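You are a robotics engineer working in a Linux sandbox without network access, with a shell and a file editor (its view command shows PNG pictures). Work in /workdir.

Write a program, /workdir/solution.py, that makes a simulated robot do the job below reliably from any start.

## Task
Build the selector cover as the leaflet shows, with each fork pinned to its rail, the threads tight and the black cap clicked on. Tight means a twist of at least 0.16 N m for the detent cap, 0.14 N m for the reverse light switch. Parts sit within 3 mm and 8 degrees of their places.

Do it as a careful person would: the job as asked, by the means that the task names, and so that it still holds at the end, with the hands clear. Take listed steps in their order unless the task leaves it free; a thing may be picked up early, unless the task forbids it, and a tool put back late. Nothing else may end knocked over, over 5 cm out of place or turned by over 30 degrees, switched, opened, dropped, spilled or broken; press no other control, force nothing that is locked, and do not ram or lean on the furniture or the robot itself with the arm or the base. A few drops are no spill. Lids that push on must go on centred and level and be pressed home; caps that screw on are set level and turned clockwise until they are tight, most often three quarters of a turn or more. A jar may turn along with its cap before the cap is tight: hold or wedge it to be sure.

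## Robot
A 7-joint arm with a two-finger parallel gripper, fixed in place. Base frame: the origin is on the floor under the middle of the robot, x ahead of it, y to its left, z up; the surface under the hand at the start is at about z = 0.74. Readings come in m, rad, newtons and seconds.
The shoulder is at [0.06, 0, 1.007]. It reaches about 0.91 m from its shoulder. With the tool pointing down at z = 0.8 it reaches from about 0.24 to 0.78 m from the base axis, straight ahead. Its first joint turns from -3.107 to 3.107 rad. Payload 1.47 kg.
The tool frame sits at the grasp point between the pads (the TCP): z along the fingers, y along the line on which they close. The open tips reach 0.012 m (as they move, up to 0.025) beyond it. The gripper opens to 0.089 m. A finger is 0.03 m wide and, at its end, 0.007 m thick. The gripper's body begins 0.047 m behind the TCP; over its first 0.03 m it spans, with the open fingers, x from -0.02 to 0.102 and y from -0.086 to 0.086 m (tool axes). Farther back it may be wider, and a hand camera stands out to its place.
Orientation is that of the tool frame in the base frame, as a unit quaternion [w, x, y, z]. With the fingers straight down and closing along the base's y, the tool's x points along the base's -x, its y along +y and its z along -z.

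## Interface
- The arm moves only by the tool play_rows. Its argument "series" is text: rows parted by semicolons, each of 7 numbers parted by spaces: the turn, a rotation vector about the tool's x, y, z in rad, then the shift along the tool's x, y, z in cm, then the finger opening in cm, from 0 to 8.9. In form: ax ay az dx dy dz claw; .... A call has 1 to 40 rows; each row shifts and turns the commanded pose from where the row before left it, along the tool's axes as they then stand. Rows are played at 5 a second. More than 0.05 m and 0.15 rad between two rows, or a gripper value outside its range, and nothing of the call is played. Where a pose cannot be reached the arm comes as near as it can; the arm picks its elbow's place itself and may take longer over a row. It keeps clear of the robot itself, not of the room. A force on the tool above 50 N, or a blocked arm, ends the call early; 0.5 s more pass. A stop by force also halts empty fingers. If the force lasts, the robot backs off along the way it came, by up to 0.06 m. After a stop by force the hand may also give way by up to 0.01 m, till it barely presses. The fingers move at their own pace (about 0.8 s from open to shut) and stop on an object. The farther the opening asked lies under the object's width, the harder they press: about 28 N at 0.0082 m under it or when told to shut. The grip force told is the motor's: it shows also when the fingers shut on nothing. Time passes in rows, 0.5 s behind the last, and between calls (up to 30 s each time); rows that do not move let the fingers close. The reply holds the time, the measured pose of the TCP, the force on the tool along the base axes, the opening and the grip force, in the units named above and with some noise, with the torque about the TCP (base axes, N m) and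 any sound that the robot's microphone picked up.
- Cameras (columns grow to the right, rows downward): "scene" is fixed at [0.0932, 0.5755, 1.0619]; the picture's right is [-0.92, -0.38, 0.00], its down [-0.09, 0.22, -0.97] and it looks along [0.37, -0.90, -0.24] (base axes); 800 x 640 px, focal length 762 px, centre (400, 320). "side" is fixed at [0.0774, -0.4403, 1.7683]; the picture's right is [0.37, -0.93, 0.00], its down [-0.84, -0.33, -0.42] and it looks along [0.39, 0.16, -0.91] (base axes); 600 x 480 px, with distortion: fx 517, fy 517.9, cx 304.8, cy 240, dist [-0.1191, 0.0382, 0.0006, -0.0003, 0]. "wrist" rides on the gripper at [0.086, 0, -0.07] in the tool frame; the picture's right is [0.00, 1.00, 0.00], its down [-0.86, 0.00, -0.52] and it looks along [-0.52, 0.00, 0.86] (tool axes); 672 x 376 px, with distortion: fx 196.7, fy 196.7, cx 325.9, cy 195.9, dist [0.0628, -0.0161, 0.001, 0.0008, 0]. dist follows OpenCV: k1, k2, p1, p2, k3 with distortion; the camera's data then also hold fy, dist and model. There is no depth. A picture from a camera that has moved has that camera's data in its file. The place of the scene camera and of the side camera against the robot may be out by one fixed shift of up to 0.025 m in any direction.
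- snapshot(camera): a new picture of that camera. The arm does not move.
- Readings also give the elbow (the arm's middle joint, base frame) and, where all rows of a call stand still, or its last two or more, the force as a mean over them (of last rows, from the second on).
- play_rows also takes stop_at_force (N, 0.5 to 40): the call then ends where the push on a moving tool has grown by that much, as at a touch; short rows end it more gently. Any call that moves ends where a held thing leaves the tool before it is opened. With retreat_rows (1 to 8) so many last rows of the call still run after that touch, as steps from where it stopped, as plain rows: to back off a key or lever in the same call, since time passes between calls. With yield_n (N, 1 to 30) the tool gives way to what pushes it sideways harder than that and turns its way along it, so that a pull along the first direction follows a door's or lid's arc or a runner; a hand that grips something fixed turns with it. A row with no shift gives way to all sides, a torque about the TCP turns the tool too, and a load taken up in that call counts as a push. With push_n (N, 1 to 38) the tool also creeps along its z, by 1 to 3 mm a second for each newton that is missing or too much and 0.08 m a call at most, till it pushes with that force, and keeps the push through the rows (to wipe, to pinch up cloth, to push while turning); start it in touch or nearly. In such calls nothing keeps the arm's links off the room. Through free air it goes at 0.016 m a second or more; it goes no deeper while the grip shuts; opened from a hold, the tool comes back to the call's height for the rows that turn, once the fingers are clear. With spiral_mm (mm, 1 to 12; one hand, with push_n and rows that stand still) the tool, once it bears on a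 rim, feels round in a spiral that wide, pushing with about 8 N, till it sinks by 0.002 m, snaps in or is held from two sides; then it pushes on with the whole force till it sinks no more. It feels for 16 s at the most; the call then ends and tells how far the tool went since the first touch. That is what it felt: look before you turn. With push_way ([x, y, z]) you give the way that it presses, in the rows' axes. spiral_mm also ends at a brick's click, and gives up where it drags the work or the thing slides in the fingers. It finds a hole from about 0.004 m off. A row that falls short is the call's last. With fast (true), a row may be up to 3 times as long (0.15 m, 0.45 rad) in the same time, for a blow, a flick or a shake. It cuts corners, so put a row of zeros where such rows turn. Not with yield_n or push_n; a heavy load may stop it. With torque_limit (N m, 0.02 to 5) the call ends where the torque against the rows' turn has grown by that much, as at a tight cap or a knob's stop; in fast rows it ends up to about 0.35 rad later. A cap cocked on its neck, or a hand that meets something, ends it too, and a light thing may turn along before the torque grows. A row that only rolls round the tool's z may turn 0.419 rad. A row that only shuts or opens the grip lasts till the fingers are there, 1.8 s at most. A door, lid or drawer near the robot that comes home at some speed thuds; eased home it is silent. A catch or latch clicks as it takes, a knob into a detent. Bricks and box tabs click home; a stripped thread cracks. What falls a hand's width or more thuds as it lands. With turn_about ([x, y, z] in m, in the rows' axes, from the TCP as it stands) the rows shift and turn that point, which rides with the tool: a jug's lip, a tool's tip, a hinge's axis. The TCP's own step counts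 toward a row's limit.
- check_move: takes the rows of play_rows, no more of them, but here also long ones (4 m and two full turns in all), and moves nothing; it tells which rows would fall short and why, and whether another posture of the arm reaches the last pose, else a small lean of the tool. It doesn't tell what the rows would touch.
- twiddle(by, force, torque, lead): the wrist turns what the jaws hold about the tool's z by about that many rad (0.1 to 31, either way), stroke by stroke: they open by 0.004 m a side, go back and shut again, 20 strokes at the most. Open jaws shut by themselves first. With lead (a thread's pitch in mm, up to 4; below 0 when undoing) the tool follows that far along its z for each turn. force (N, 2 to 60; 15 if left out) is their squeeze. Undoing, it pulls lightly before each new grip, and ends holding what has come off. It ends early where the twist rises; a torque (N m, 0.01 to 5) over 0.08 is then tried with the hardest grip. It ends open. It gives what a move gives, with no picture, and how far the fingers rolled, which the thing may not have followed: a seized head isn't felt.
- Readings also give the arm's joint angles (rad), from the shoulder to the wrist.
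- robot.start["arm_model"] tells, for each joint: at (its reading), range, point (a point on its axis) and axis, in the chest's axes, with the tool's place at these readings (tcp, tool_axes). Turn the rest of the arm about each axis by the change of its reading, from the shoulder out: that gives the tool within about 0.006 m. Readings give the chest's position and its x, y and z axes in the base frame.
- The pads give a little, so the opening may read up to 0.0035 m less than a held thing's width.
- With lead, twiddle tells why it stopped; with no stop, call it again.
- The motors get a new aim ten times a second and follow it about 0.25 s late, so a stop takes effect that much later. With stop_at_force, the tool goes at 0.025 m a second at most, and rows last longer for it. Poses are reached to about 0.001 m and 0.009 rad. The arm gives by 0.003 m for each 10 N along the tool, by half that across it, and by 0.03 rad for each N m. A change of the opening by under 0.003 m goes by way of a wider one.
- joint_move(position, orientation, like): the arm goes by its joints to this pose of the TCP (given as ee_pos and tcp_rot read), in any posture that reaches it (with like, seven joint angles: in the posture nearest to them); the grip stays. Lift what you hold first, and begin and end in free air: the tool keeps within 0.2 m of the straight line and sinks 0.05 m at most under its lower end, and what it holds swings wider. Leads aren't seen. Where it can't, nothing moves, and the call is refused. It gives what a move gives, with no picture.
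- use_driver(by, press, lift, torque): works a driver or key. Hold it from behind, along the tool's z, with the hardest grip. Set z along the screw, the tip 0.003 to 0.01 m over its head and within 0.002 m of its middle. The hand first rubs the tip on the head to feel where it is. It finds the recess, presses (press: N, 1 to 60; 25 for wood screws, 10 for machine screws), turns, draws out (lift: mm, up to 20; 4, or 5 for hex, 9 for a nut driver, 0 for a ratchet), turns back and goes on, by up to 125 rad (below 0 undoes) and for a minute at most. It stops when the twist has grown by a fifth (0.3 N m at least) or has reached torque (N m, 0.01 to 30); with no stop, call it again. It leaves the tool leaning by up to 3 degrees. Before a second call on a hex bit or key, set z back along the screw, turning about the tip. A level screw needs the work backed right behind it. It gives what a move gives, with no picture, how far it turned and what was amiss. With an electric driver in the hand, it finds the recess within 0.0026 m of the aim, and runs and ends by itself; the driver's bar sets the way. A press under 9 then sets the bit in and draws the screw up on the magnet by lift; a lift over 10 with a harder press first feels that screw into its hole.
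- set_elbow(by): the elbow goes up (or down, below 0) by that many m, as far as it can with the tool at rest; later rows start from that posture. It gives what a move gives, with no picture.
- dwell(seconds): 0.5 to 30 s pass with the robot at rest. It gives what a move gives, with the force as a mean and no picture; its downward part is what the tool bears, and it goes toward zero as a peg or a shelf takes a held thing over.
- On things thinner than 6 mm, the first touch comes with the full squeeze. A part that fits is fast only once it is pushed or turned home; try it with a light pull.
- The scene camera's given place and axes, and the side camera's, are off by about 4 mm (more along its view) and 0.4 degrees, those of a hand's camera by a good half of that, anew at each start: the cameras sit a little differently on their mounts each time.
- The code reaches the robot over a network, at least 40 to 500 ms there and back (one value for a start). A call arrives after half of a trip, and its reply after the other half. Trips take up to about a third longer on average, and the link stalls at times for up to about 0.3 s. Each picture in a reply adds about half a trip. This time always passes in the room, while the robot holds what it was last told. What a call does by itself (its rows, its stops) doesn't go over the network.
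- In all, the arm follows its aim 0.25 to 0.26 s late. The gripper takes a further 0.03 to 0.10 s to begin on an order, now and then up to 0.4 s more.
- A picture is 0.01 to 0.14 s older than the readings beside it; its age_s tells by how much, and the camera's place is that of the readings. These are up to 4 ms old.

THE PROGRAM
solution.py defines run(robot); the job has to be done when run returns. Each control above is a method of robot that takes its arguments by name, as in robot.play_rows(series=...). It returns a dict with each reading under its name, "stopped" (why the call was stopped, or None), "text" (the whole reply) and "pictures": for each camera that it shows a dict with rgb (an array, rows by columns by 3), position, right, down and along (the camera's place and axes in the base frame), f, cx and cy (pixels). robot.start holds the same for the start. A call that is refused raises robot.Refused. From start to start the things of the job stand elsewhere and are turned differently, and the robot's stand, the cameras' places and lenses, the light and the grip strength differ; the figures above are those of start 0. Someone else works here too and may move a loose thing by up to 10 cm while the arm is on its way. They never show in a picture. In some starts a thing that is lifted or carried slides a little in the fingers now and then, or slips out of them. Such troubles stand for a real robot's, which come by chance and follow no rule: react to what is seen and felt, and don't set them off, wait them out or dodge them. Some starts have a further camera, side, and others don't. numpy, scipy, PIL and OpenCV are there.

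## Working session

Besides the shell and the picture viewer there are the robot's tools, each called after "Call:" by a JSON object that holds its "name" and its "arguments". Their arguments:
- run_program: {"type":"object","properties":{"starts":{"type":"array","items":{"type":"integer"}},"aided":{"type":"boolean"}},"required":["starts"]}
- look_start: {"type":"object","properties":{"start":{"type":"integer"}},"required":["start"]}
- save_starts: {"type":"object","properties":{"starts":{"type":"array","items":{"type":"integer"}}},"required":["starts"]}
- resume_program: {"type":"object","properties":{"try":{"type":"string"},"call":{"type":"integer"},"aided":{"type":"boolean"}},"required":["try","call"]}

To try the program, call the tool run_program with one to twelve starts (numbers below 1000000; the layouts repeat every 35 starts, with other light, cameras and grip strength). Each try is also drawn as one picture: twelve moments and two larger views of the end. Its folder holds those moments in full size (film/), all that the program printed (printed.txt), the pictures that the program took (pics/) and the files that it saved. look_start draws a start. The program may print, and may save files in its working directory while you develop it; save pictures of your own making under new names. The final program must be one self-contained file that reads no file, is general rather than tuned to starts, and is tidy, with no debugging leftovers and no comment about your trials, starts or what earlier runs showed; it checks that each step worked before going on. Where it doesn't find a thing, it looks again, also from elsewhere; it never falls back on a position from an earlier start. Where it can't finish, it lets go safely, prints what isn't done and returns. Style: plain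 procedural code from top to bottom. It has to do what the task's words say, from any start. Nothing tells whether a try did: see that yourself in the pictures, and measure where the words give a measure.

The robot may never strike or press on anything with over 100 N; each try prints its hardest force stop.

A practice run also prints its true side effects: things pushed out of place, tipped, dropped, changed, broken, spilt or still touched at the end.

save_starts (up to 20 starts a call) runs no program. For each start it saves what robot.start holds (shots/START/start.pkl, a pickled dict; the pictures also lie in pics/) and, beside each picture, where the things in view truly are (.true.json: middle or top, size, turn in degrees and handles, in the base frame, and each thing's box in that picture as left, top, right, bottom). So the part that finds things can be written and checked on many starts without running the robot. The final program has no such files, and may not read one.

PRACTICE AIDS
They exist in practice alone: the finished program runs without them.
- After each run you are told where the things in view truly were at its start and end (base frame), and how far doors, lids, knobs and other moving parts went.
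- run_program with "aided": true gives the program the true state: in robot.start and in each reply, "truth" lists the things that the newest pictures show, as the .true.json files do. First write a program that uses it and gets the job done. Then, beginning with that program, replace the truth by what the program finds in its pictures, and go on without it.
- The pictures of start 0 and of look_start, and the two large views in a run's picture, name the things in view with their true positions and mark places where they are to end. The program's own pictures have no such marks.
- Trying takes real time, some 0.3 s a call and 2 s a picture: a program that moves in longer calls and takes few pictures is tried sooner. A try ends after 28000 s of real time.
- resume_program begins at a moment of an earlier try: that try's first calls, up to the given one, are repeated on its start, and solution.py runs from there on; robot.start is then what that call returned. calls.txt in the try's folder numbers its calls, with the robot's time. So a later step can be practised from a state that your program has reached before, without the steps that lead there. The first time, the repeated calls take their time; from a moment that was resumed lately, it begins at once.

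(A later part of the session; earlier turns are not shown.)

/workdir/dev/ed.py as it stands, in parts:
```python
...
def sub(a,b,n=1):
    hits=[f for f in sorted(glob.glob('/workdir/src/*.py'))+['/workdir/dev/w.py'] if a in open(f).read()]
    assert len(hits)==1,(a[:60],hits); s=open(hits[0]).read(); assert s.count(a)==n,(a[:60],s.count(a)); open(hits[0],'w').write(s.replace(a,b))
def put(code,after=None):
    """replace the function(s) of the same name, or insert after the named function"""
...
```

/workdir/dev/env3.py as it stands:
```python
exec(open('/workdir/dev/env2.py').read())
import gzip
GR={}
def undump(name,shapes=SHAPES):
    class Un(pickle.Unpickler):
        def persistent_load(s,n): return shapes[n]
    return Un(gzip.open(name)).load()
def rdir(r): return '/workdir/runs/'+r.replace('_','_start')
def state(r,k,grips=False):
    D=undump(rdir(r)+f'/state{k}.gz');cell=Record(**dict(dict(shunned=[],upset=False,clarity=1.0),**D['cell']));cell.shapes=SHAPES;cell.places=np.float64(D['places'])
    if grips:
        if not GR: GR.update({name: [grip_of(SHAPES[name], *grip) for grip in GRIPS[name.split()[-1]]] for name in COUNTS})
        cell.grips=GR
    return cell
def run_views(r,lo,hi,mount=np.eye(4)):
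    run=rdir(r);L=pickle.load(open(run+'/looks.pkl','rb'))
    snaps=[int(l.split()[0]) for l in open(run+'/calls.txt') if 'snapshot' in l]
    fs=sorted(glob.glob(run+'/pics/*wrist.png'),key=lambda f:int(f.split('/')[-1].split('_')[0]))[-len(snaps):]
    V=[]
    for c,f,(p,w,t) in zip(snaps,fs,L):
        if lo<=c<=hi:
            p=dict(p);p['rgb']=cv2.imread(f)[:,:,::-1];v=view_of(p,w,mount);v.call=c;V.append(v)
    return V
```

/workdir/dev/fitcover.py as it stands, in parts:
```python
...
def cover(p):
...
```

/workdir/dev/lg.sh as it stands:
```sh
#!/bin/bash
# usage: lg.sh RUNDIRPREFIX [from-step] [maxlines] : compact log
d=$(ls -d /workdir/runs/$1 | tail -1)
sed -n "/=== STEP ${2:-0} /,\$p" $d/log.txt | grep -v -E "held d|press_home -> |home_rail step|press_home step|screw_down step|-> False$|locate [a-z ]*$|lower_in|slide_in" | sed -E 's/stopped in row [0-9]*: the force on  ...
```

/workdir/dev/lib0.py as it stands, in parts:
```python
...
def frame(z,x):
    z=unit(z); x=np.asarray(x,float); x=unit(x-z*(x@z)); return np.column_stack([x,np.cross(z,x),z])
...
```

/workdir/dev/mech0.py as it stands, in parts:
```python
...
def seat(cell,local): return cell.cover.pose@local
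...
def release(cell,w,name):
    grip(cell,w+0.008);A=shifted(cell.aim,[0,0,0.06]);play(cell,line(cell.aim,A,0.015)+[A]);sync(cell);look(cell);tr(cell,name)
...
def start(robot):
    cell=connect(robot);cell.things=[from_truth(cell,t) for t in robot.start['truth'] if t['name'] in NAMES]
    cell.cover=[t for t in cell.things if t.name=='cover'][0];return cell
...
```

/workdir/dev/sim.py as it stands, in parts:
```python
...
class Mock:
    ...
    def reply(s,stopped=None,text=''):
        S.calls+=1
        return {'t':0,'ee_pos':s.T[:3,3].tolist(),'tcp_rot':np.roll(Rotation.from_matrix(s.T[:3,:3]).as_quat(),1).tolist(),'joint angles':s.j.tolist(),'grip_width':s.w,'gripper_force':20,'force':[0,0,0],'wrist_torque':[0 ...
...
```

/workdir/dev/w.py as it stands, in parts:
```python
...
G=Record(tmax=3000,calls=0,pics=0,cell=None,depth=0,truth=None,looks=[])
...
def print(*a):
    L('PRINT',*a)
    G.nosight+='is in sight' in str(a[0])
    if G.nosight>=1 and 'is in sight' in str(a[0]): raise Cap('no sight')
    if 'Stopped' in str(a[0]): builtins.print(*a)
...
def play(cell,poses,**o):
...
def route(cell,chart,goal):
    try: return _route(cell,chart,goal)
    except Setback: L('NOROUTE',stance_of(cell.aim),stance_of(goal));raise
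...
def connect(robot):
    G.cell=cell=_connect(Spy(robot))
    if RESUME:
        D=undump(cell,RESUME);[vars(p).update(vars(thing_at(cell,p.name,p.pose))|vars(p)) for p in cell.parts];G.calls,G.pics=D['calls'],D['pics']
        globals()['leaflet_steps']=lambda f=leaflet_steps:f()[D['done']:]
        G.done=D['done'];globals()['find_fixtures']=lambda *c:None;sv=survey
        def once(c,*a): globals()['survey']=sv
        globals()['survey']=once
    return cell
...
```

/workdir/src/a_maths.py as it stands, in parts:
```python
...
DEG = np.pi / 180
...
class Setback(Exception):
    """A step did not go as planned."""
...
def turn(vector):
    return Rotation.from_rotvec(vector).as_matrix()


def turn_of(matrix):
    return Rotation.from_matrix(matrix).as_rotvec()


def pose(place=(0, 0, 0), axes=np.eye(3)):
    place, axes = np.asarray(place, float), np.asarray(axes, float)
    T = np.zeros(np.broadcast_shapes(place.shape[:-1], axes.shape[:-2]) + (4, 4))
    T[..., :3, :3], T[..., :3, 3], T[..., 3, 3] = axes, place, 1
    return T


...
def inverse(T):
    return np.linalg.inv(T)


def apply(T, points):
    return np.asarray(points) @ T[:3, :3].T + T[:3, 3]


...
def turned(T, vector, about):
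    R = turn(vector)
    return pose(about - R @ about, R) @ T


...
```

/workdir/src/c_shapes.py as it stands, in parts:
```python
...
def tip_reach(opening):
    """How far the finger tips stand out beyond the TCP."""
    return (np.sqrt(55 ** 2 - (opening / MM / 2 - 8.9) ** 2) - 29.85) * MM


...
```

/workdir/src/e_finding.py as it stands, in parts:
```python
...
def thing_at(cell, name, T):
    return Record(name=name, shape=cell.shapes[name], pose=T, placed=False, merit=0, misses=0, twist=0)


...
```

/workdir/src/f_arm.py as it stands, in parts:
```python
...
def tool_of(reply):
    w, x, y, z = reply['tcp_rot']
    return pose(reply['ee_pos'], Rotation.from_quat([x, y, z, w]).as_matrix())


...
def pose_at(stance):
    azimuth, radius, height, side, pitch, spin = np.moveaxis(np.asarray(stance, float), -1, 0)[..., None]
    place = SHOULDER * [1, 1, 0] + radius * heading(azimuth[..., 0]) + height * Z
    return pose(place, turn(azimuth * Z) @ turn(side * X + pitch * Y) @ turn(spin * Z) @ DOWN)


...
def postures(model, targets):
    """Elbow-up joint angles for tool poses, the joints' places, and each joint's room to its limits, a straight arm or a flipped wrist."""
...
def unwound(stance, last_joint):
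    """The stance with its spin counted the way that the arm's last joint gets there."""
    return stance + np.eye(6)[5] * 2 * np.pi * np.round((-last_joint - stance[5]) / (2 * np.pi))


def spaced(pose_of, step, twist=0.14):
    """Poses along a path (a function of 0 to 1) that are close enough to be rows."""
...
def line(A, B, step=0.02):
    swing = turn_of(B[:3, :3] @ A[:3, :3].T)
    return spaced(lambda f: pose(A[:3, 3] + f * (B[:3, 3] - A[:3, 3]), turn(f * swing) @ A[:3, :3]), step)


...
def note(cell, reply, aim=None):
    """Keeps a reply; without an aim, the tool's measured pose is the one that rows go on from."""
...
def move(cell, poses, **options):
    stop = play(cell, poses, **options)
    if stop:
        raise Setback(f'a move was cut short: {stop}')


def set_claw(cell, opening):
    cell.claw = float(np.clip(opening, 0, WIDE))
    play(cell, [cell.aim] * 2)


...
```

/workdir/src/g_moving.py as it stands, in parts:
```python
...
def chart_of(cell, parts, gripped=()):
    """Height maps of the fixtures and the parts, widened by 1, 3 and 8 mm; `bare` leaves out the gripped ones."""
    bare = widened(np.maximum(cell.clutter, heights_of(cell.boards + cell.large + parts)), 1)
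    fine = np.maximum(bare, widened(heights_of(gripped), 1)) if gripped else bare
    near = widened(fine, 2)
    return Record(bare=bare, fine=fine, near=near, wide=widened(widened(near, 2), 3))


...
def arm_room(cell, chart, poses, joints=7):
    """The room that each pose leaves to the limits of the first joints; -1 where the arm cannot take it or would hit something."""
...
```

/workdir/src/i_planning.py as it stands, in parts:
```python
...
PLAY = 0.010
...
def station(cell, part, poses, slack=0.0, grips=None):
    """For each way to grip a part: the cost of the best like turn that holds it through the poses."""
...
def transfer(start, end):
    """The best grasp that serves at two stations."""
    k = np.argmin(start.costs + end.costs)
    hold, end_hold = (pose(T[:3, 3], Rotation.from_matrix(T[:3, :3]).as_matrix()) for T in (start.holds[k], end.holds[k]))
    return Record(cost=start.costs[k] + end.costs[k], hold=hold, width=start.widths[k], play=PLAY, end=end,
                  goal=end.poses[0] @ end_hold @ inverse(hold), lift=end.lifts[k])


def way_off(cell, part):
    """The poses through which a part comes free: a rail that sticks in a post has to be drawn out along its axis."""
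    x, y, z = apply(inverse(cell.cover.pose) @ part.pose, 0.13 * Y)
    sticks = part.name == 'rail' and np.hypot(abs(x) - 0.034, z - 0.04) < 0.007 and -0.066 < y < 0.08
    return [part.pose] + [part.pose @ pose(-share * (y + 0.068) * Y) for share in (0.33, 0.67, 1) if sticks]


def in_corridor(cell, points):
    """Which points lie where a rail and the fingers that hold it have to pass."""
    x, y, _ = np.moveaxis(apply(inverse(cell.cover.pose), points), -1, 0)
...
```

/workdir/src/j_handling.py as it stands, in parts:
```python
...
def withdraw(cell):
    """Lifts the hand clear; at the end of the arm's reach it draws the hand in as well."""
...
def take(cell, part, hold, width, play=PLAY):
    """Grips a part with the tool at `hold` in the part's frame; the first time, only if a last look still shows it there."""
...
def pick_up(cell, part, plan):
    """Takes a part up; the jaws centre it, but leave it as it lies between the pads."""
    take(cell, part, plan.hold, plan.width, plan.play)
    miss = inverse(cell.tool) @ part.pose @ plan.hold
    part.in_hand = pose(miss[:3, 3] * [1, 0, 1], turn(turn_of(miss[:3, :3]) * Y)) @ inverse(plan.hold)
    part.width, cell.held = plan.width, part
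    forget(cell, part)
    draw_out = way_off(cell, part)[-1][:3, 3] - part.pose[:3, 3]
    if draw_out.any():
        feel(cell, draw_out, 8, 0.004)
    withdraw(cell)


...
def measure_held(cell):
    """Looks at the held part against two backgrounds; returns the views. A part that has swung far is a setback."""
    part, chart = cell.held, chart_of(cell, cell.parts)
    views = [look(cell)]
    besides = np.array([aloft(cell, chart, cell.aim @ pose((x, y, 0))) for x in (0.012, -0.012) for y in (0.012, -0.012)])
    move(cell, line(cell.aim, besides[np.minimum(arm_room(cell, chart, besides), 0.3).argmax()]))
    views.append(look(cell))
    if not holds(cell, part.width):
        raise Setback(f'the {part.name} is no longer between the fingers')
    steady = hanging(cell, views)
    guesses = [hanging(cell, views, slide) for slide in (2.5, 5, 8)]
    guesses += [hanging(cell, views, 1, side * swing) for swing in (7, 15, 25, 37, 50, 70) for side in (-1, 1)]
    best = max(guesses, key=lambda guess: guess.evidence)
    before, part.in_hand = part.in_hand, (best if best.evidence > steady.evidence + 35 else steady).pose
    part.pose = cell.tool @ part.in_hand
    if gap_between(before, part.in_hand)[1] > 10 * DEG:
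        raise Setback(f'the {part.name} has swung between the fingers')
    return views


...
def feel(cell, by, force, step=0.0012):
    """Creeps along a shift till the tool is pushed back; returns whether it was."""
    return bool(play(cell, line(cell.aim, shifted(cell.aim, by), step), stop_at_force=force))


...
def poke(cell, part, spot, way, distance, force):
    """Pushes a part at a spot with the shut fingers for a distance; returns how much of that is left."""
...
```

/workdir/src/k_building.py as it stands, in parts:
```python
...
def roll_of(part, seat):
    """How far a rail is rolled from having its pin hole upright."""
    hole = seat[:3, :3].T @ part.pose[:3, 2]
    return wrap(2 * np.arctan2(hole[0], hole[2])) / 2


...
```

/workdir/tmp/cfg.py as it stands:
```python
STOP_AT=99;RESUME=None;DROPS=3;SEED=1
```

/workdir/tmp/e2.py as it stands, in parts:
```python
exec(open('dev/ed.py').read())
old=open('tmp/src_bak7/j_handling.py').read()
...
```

```bash
cd /workdir && python - <<'E'
exec(open('dev/ed.py').read())
put('''def turn_rail(cell, part, square, roll):
    """Rolls a rail toward the pose `square` by its shaft; returns whether there was room to."""
    for most in np.array([45, 30, 15]) * DEG:
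        poses = [square @ pose(0 * Y, turn(angle * Y)) for angle in (roll, roll - np.clip(roll, -most, most))]
        shaft = station(cell, part, poses, grips=cell.grips['rail'][:2])
        plan = transfer(shaft, shaft)
        if np.isfinite(plan.cost):
            part.pose = poses[0]
            take(cell, part, plan.hold, plan.width)
            part.pose, swing = poses[1], turn_of(poses[1][:3, :3] @ poses[0][:3, :3].T)
            move(cell, spaced(lambda f: turned(cell.aim, f * swing, square[:3, 3]), 0.01, 0.08))
            release(cell, plan.width)
            return True
    return False


def square_rail(cell, part, square, length):
    """Shuts the jaws on a rail's head, which sets that on a flat, and draws the rail back by a length."""
    head = station(cell, part, [square, square @ pose(-length * Y)], grips=cell.grips['rail'][-1:])
    plan = transfer(head, head)
    if np.isinf(plan.cost):
        raise Setback('there is no room to turn the rail')
    part.pose = square
    take(cell, part, plan.hold, plan.width)
    if length:
        feel(cell, -length * square[:3, 1], 12, 0.003)
        part.pose = cell.tool @ inverse(plan.hold)
    part.squarings += 1
    release(cell, plan.width)


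def home_rail(cell, step, part, seat):
    """Turns a rail that sticks in the cover till its pin hole stands upright, then pushes it home."""
    roll, out = roll_of(part, seat), -(inverse(seat) @ part.pose)[1, 3]
    square = seat @ pose(-out * Y)
    if abs(roll) > 18 * DEG and turn_rail(cell, part, square, roll):
        return False
    if abs(roll) > (4 + 2 * part.squarings) * DEG:
        square_rail(cell, part, square, max(0.045 - out, 0) * (abs(roll) > 35 * DEG))
    elif out > 0.0012:
        left = poke(cell, part, apply(part.pose, -0.0248 * Y) - 0.004 * Z, seat[:3, 1], out, 7)
        part.pose = seat @ pose(-left * Y, turn(roll * Y))
    else:
        return True
    return False
''',after='roll_of')
sub("misses=0, twist=0)","misses=0, twist=0, squarings=0)")
put('''def release(cell, width):
    set_claw(cell, width + PLAY)
    withdraw(cell)


def let_go(cell):
    part, cell.held = cell.held, None
    part.pose = cell.tool @ part.in_hand
    cell.parts.append(part)
    release(cell, part.width)
''',after='sink')
put('''def way_off(cell, part):
    """The poses through which a part comes free: a rail that sticks in a post is brought in line with it and drawn out."""
    local = inverse(cell.cover.pose) @ part.pose
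    x, y, z = apply(local, 0.13 * Y)
    if part.name != 'rail' or np.hypot(abs(x) - 0.034, z - 0.04) > 0.007 or not -0.066 < y < 0.08:
        return [part.pose]
    axes, tips = turn(np.cross(local[:3, 1], Y)) @ local[:3, :3], np.linspace(y, -0.068, 5)
    return [part.pose] + [cell.cover.pose @ pose((0.034 * np.sign(x), tip - 0.13, 0.04), axes) for tip in tips]
''')
sub('''    draw_out = way_off(cell, part)[-1][:3, 3] - part.pose[:3, 3]
    if draw_out.any():
        feel(cell, draw_out, 8, 0.004)
''','''    for T in way_off(cell, part)[1:]:
        play(cell, line(cell.aim, T @ inverse(part.in_hand), 0.003), stop_at_force=10)
''')
put('''def pinched(part, T):
    """How wide a part is between the pads, at a pose in the tool's frame."""
    x, y, z = apply(T, part.shape.skin[:, 0]).T
    between = y[(abs(x) < 0.015) & (z < tip_reach(part.width))]
    return np.ptp(between) if len(between) else 0
''',after='hanging')
sub('''    best = max(guesses, key=lambda guess: guess.evidence)
    before, part.in_hand''','''    guesses = [guess for guess in guesses if pinched(part, guess.pose) > pinched(part, part.in_hand) - 0.0015]
    best = max(guesses, key=lambda guess: guess.evidence, default=steady)
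    before, part.in_hand''')
E
grep -n "def shape_of" -A28 src/b_solids.py
cat > dev/rt.py <<'E'
exec(open('/workdir/dev/env3.py').read())
cases=[('038_6',4,[0.41,0.37,0.83,0.8,0.06,1.64],[-0.87,0.53,0.84,0.17,-0.77,-2.93]),('038_13',5,[1.47,0.52,0.83,-0.71,-0.38,-1.08],[0.2,0.56,0.84,-0.14,-0.76,2.96]),
('038_15',7,[1.53,0.49,0.83,-0.01,-1.03,0],[1.19,0.62,0.85,-0.48,-0.22,2.0]),('038_134',4,[1.07,0.39,0.83,-0.5,0.55,-2.4],[0.27,0.53,0.84,-0.12,-0.78,2.99])]
for r,k,a,b in cases:
    c=state(r,k);c.aim=pose_at(a);c.held=None;c.claw=0.012
    j=postures(c.model,np.array([pose_at(a),pose_at(b)]));c.reply=dict(c.reply);c.reply['joint angles']=j[0][0];c.reply['grip_width']=0.012
    ch=chart_of(c,c.parts)
    print(r,j[0].round(2),j[2].round(2),arm_room(c,ch,np.array([pose_at(a),pose_at(b)])))
    s=unwound(np.array(a),j[0][0,6]);e=unwound(np.array(b),j[0][1,6]);print(s[5],e[5])
    print(postures(c.model,pose_at(np.linspace(s,e,12)))[2].round(2).min(1),postures(c.model,pose_at(np.linspace(s,e,12)))[2].argmin(1))
    try: print(len(route(c,ch,pose_at(b))))
    except Setback as e: print(e)
E
python dev/rt.py
```

```text
70:def shape_of(pieces, spacing=2.0):
71-    """Joins convex pieces and samples the edges and faces that stay on the outside."""
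72-    solids = [p for p in pieces if not p.hole]
73-    hulls = [ConvexHull(p.corners) for p in solids]
74-    planes = [np.unique(h.equations.round(7), axis=0) for h in hulls]
75-    shape = Record(solids=solids, planes=np.vstack(planes).astype(np.float32),
76-                   firsts=np.cumsum([0] + [len(p) for p in planes[:-1]]),
77-                   corners=np.vstack([p.corners for p in solids]))
78-    edges, skins, paints = [], [], []
79-    for piece, hull in zip(solids, hulls):
80-        rows = edges_of(hull, spacing * MM)
81-        across = np.cross(unit(rows[:, 1]), rows[:, 2])
82-        probes = rows[:, None, 0] + 0.15 * MM * (heading(np.arange(7.5, 360, 15) * DEG)[:, :2] @ np.stack([rows[:, 2], across], 1))
83-        filled = np.array([(depth_in(shape, p).max(1) > 0).mean() for p in probes])
84-        smooth = np.sum(rows[:, 2] * rows[:, 3], 1) > 0.95
85-        edges.append(rows[np.where(smooth, filled < 0.6, (abs(filled - 0.5) > 0.06) & (filled < 0.95))])
86-        skin = skin_of(hull, 1.3 * spacing * MM)
87-        skins.append(skin[depth_in(shape, skin[:, 0] + 0.3 * MM * skin[:, 1]).max(1) < 0])
88-        paints += [piece.paint] * len(skins[-1])
89-    for piece in pieces:
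90-        if piece.hole:
91-            hull = ConvexHull(piece.corners)
92-            rows = edges_of(hull, spacing * MM)
93-            rows = rows[np.sum(rows[:, 2] * rows[:, 3], 1) < 0.95]
94-            axis = unit(piece.corners[-1] - piece.corners[len(piece.corners) // 2 - 1])
95-            outward = axis * np.sign((rows[:, 0] - piece.corners.mean(0)) @ axis)[:, None]
96-            rows[:, 2], rows[:, 3] = outward, np.zeros(3)
97-            edges.append(rows[depth_in(shape, rows[:, 0] + 0.5 * MM * outward).max(1) < 0])
98-    shape.edges, shape.skin, shape.paints = np.vstack(edges), np.vstack(skins), np.array(paints)
038_6 [[ 0.06  0.19 -0.04  2.35  0.78  1.17 -2.55]
 [-2.02  0.81  1.34  2.46  0.83 -0.63  1.74]] [[2.89 1.77 2.92 0.71 0.82 1.83 0.4 ]
 [0.93 1.15 1.61 0.59 0.77 0.93 1.21]] [0.401  0.5943]
1.64 -2.93
[ 0.4   0.68  0.66  0.63  0.61  0.55  0.45  0.32  0.15 -0.09 -0.45  0.59] [6 3 3 3 3 4 4 4 4 4 4 3]
there is no clear way for the arm
038_13 [[ 1.89  0.34 -0.19  2.17 -1.15  0.8   2.24]
 [ 1.07  0.54 -0.97  2.42 -0.5  -0.44 -2.27]] [[1.06 1.62 2.77 0.89 0.45 2.21 0.71]
 [1.89 1.42 1.99 0.64 1.1  1.12 0.69]] [0.4469 0.636 ]
-1.08 2.96
[ 0.45  0.42  0.38  0.34  0.29  0.23  0.16  0.07 -0.07 -0.37  0.7   0.64] [4 4 4 4 4 4 4 4 4 4 4 3]
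there is no clear way for the arm
038_15 [[ 1.6   0.5  -0.06  2.71  0.   -1.1   0.03]
 [ 1.47  0.55 -0.17  1.73 -0.59  0.8  -1.45]] [[1.36 1.46 2.89 0.35 1.6  0.46 2.93]
 [1.48 1.41 2.78 1.18 1.01 2.2  1.5 ]] [0.3455 1.0057]
0.0 2.0
[ 0.35  0.37  0.42  0.44  0.43 -0.24  0.4   0.64  0.79  0.89  0.96  1.01] [3 3 3 0 0 4 4 4 4 4 4 4]
there is no clear way for the arm
038_134 [[ 1.29  0.44 -0.01  1.93 -0.35  1.45  2.77]
 [ 1.26  0.56 -1.1   2.53 -0.52 -0.55 -2.25]] [[1.66 1.52 2.94 1.13 1.25 1.55 0.18]
 [1.69 1.4  1.85 0.53 1.08 1.01 0.7 ]] [0.1831 0.5261]
-2.4 2.99
[ 0.18  0.66  0.98  0.91  0.84  0.77  0.7   0.65  0.63  0.34 -0.5   0.53] [6 6 3 3 3 3 3 3 3 4 4 3]
there is no clear way for the arm
```

```bash
cd /workdir && cat dev/b.sh dev/build.sh; bash dev/b.sh 4 038_start23 3; sed -n 300,322p runs/038_start23/calls.txt
```

```text
#!/bin/bash
# usage: b.sh [STOP_AT] [RUN_DIR_PREFIX STEP]  -> solution.py with the dev wrapper; prints the call to resume from
cd /workdir; R=None
if [ -n "$2" ]; then d=$(ls -d runs/$2* | tail -1); R="'/workdir/$d/state$3.gz'"; echo $d; grep "=== STEP $3 " $d/log.txt; fi
echo "STOP_AT=${1:-99};RESUME=$R;DROPS=${DROPS:-0};SEED=${SEED:-0}" > tmp/cfg.py
bash dev/build.sh tmp/cfg.py dev/w.py
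#!/bin/bash
# usage: build.sh [extra files]  -> solution.py
cd /workdir; cat src/*.py "$@" > solution.py; python -m py_compile solution.py && echo built $(wc -l < solution.py) lines
runs/038_start23
268 448 59  === STEP 3 rail
built 2383 lines
300 511.5 s play_rows
301 512.9 s play_rows
302 513.7 s play_rows
303 515.4 s play_rows
304 516.3 s play_rows
305 517.2 s play_rows
306 518.6 s play_rows
307 519.9 s play_rows
308 521.0 s play_rows
309 523.0 s play_rows
310 524.1 s joint_move
311 525.1 s joint_move
312 527.1 s play_rows
313 527.2 s snapshot
314 529.6 s play_rows
315 529.8 s snapshot
316 532.0 s play_rows
317 532.2 s snapshot
318 535.0 s play_rows
319 535.1 s snapshot
320 542.2 s play_rows
321 542.4 s snapshot
322 544.4 s play_rows
```

```bash
cd /workdir && python - <<'E'
s=open('dev/w.py').read()
s=s.replace("G.calls,G.pics=D['calls'],D['pics']\n","G.calls,G.pics=D['calls'],D['pics']\n        if HOOK: note(cell,robot.start,tool_of(robot.start));cell.claw=robot.start['grip_width'];exec(HOOK)\n")
open('dev/w.py','w').write(s)
s=open('dev/b.sh').read()
s=s.replace('SEED=${SEED:-0}"','SEED=${SEED:-0};HOOK=\'\'\'${HOOK}\'\'\'"')
open('dev/b.sh','w').write(s)
E
HOOK='forget(cell,loose(cell,"rail")[0])' bash dev/b.sh 4 038_start23 3; cat tmp/cfg.py
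```

```text
runs/038_start23
268 448 59  === STEP 3 rail
built 2384 lines
STOP_AT=4;RESUME='/workdir/runs/038_start23/state3.gz';DROPS=0;SEED=0;HOOK='''forget(cell,loose(cell,"rail")[0])'''
```

Call:
{"name": "resume_program", "arguments": {"try": "runs/038_start23", "call": 311}}

```text
start 23: the program ran to its end; ended at 668 s after 72 calls; force stops 0; side effects: none; picture: runs/039_start23/film.png
truly, at the start (base frame, m): selector cover middle [0.45, 0.008, 0.771], turned -160.0 degrees; big shift fork middle [0.677, 0.029, 0.771], turned 166.0 degrees; selector rail middle [0.454, 0.434, 0.754], turned 22.0 degrees; fork pin middle [0.318, 0.191, 0.757], turned -12.0 degrees; detent plunger middle [0.618, 0.169, 0.759], turned 11.0 degrees; detent spring middle [0.673, 0.169, 0.748], turned -109.0 degrees; small shift fork middle [0.57, -0.149, 0.778], turned -134.0 degrees; selector rail middle [0.489, -0.345, 0.763], turned -90.0 degrees; fork pin middle [0.419, 0.142, 0.757], turned 32.0 degrees; detent plunger middle [0.505, -0.416, 0.759], turned -141.0 degrees; detent spring middle [0.509, -0.17, 0.758], turned 145.0 degrees; interlock plunger middle [0.456, 0.192, 0.757], turned 0.0 degrees; detent cap middle [0.655, 0.324, 0.759], turned 167.0 degrees; detent cap middle [0.356, -0.193, 0.759], turned -116.0 degrees; reverse light switch middle [0.511, -0.235, 0.77], turned -30.0 degrees; breather cap middle [0.627, -0.305, 0.747], turned 159.0 degrees
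truly, at the end (base frame, m): selector cover middle [0.45, 0.008, 0.771], turned -160.0 degrees; big shift fork middle [0.478, 0.03, 0.799], turned -160.0 degrees; selector rail middle [0.478, 0.028, 0.78], turned -160.0 degrees; fork pin middle [0.318, 0.191, 0.757], turned -12.0 degrees; detent plunger middle [0.618, 0.169, 0.759], turned 11.0 degrees; detent spring middle [0.673, 0.169, 0.748], turned -109.0 degrees; small shift fork middle [0.414, 0.006, 0.796], turned -160.0 degrees; selector rail middle [0.415, 0.005, 0.78], turned -160.0 degrees; fork pin middle [0.472, -0.168, 0.767], turned -37.0 degrees; detent plunger middle [0.505, -0.416, 0.759], turned -141.0 degrees; detent spring middle [0.509, -0.168, 0.758], turned 145.0 degrees; interlock plunger middle [0.456, 0.192, 0.757], turned 0.0 degrees; detent cap middle [0.655, 0.324, 0.759], turned 167.0 degrees; detent cap middle [0.356, -0.193, 0.759], turned -116.0 degrees; reverse light switch middle [0.511, -0.233, 0.77], turned -30.0 degrees; breather cap middle [0.627, -0.305, 0.747], turned 159.0 degrees
Stopped: dev stop. Not done: pin, pin, interlock, plunger, plunger, spring, spring, cap, cap, switch, breather.
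```

```bash
cd /workdir; bash dev/lg.sh 039_start23 3 50; HOOK='p=loose(cell,"rail")[0];p.placed=True;p.pose=cell.cover.pose@leaflet_steps()[2].seat;G.pre=p;f=bring;globals()["bring"]=lambda c,s:(globals().update(bring=f),G.pre)[1]' bash dev/b.sh 3 038_start14 2; cat tmp/cfg.py; sed -n 288,292p runs/038_start14/calls.txt
```

```text
268 525 2 === STEP 3 rail
268 525 2 clear_corridor [397 55 780.] tilt 0
280 544 6 locate -> <rail [363 148 774.] tilt 177 m0.57>
280 544 9 next_move -> <plan c0.4 lift 0.0 hold [22.39 0 13.41] r[13.18 10.36 89.2 ]>
280 544 9 pick_up
287 559 9 shut_on -> w 12.1 f 18 F [0.3, 0.4, 0.6]
305 592 10 feel -> False tool [33.39 -92 57.7 ] F [2.11 -1.21 0.1 ]
311 599 11 inspect -> [-0.71 -48.38 -0.69] r[0.79 0.39 -0.45]
311 599 11 poke <rail [380 100 779.] tilt 1 m0.57> [371.85 123.65 774.97] [346.82 -937.93 -0 ] 0.0484 7
317 611 11 STOP force F [-1.0, 1.1, -0.1] left 52.8
317 611 11 feel -> True tool [32.27 -145.9 60.2 ] F [0.56 -1.38 -0.1 ]
318 616 11 F [0.2, -0.2, -0.1]
318 616 11 SPIRAL [33.92 -139.15 62.1 ] ['the tool went since the first touch: [0.0012, -0.0068, 0.0018]'] stopped in row 3: it sank and bea
319 637 11 F [-2.8, 4.7, 2.3]
319 637 11 SPIRAL [32.99 -101.28 61.8 ] ['the tool went since the first touch: [0.0005, 0.0001, -0.0002]'] None
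321 639 11 poke -> 0
327 646 12 inspect -> [0.55 -0.09 0.09] r[0.15 157.26 -0.39]
339 666 14 inspect -> [0.19 0.28 -0.18] r[0.01 -1.18 -0.13]
339 666 14 home_rail -> True
339 666 14 === STEP 4 pin
339 666 14 PRINT Stopped: dev stop Not done: pin, pin, interlock, plunger, plunger, spring, spring, cap, cap, switch, breather.
340 668 14 END mem 322.484
runs/038_start14
216 342 51  === STEP 2 rail
built 2384 lines
STOP_AT=3;RESUME='/workdir/runs/038_start14/state2.gz';DROPS=0;SEED=0;HOOK='''p=loose(cell,"rail")[0];p.placed=True;p.pose=cell.cover.pose@leaflet_steps()[2].seat;G.pre=p;f=bring;globals()["bring"]=lambda c,s:(globals().update(bring=f),G.pre)[1]'''
288 484.1 s play_rows
289 485.4 s play_rows
290 487.2 s play_rows
291 488.3 s joint_move
292 489.8 s play_rows
```

```bash
cd /workdir && HOOK='p=loose(cell,"rail")[0];p.placed=True;p.pose=cell.cover.pose@leaflet_steps()[2].seat;G.pre=p;G.f=bring;G.s=square_rail;globals()["bring"]=lambda c,s:(globals().update(bring=G.f),G.pre)[1];globals()["square_rail"]=lambda c,p,q,l:(globals().update(square_rail=G.s),G.s(c,p,q,0.045))[1]' bash dev/b.sh 3 038_start14 2
```

```text
runs/038_start14
216 342 51  === STEP 2 rail
built 2384 lines
```

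Call:
{"name": "resume_program", "arguments": {"try": "runs/038_start14", "call": 291}}

```text
start 14: the program ran to its end; ended at 536 s after 27 calls; force stops 0; side effects: none; picture: runs/040_start14/film.png
truly, at the start (base frame, m): selector cover middle [0.434, 0.439, 0.771], turned -128.0 degrees; big shift fork middle [0.174, 0.379, 0.761], turned -114.0 degrees; selector rail middle [0.103, 0.652, 0.754], turned 88.0 degrees; fork pin middle [0.22, 0.65, 0.756], turned 121.0 degrees; detent plunger middle [0.287, 0.548, 0.769], turned -31.0 degrees; detent spring middle [0.277, 0.385, 0.748], turned -149.0 degrees; small shift fork middle [0.686, 0.293, 0.768], turned -171.0 degrees; selector rail middle [0.689, -0.012, 0.748], turned 168.0 degrees; fork pin middle [0.474, 0.326, 0.757], turned -120.0 degrees; detent plunger middle [0.742, 0.07, 0.759], turned -156.0 degrees; detent spring middle [0.362, 0.144, 0.748], turned -46.0 degrees; interlock plunger middle [0.306, 0.234, 0.747], turned -99.0 degrees; detent cap middle [0.216, 0.319, 0.759], turned -89.0 degrees; detent cap middle [0.413, 0.13, 0.759], turned -26.0 degrees; reverse light switch middle [0.579, 0.008, 0.76], turned 172.0 degrees; breather cap middle [0.509, 0.263, 0.752], turned -150.0 degrees
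truly, at the end (base frame, m): selector cover middle [0.434, 0.439, 0.771], turned -128.0 degrees; big shift fork middle [0.446, 0.473, 0.799], turned -128.0 degrees; selector rail middle [0.447, 0.472, 0.78], turned 52.0 degrees; fork pin middle [0.22, 0.65, 0.756], turned 121.0 degrees; detent plunger middle [0.287, 0.548, 0.769], turned -31.0 degrees; detent spring middle [0.277, 0.385, 0.748], turned -149.0 degrees; small shift fork middle [0.404, 0.42, 0.796], turned -128.0 degrees; selector rail middle [0.689, -0.012, 0.748], turned 168.0 degrees; fork pin middle [0.474, 0.326, 0.757], turned -120.0 degrees; detent plunger middle [0.742, 0.07, 0.759], turned -156.0 degrees; detent spring middle [0.362, 0.144, 0.748], turned -46.0 degrees; interlock plunger middle [0.306, 0.234, 0.747], turned -99.0 degrees; detent cap middle [0.216, 0.319, 0.759], turned -89.0 degrees; detent cap middle [0.413, 0.13, 0.759], turned -26.0 degrees; reverse light switch middle [0.579, 0.008, 0.76], turned 172.0 degrees; breather cap middle [0.509, 0.263, 0.752], turned -150.0 degrees
Stopped: dev stop. Not done: rail, pin, pin, interlock, plunger, plunger, spring, spring, cap, cap, switch, breather.
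```

```bash
cd /workdir; bash dev/lg.sh 040_start14 2 50
```

```text
216 488 2 === STEP 2 rail
220 494 2 inspect -> [-0.39 0.04 -0.54] r[0.31 160.23 0.31]
226 506 3 feel -> False tool [-34.36 -125.9 56.7 ] F [1.41 2.6 -0.4 ]
232 513 4 inspect -> [-0.62 -44.43 -0.59] r[0.18 0.02 -0.33]
232 513 4 poke <rail [370 532 779.] tilt 0 m0.68> [350.88 547.34 775.33] [792.71 -609.6 0 ] 0.0444 7
236 526 4 feel -> False tool [-33.74 -101.66 61.1 ] F [-1.81 -6.18 0.8 ]
238 528 4 poke -> 0
242 534 5 inspect -> [-0.2 0.45 -0.41] r[0.46 1.16 -0.56]
242 534 5 home_rail -> True
242 534 5 === STEP 3 rail
242 534 5 PRINT Stopped: dev stop Not done: rail, pin, pin, interlock, plunger, plunger, spring, spring, cap, cap, switch, breather.
243 536 5 END mem 183.528
```

```bash
cd /workdir; cat src/a_maths.py | head -30
```

```text
"""Builds the selector cover.

The hand camera surveys the bench and shape models are fitted to the edges in its pictures.
Each part is then picked, measured in the hand, fitted by touch and checked.
Shapes are given in millimetres; everything else is in metres, radians and newtons.
"""
from functools import cache
from itertools import islice
from types import SimpleNamespace as Record

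import cv2
import numpy as np
from scipy import sparse
from scipy.spatial import ConvexHull
from scipy.spatial.transform import Rotation

MM = 0.001
DEG = np.pi / 180
X, Y, Z = np.eye(3)
TABLE = 0.74


class Setback(Exception):
    """A step did not go as planned."""


# ---------------------------------------------------------------- poses

def unit(v):
    v = np.asarray(v, float)
```

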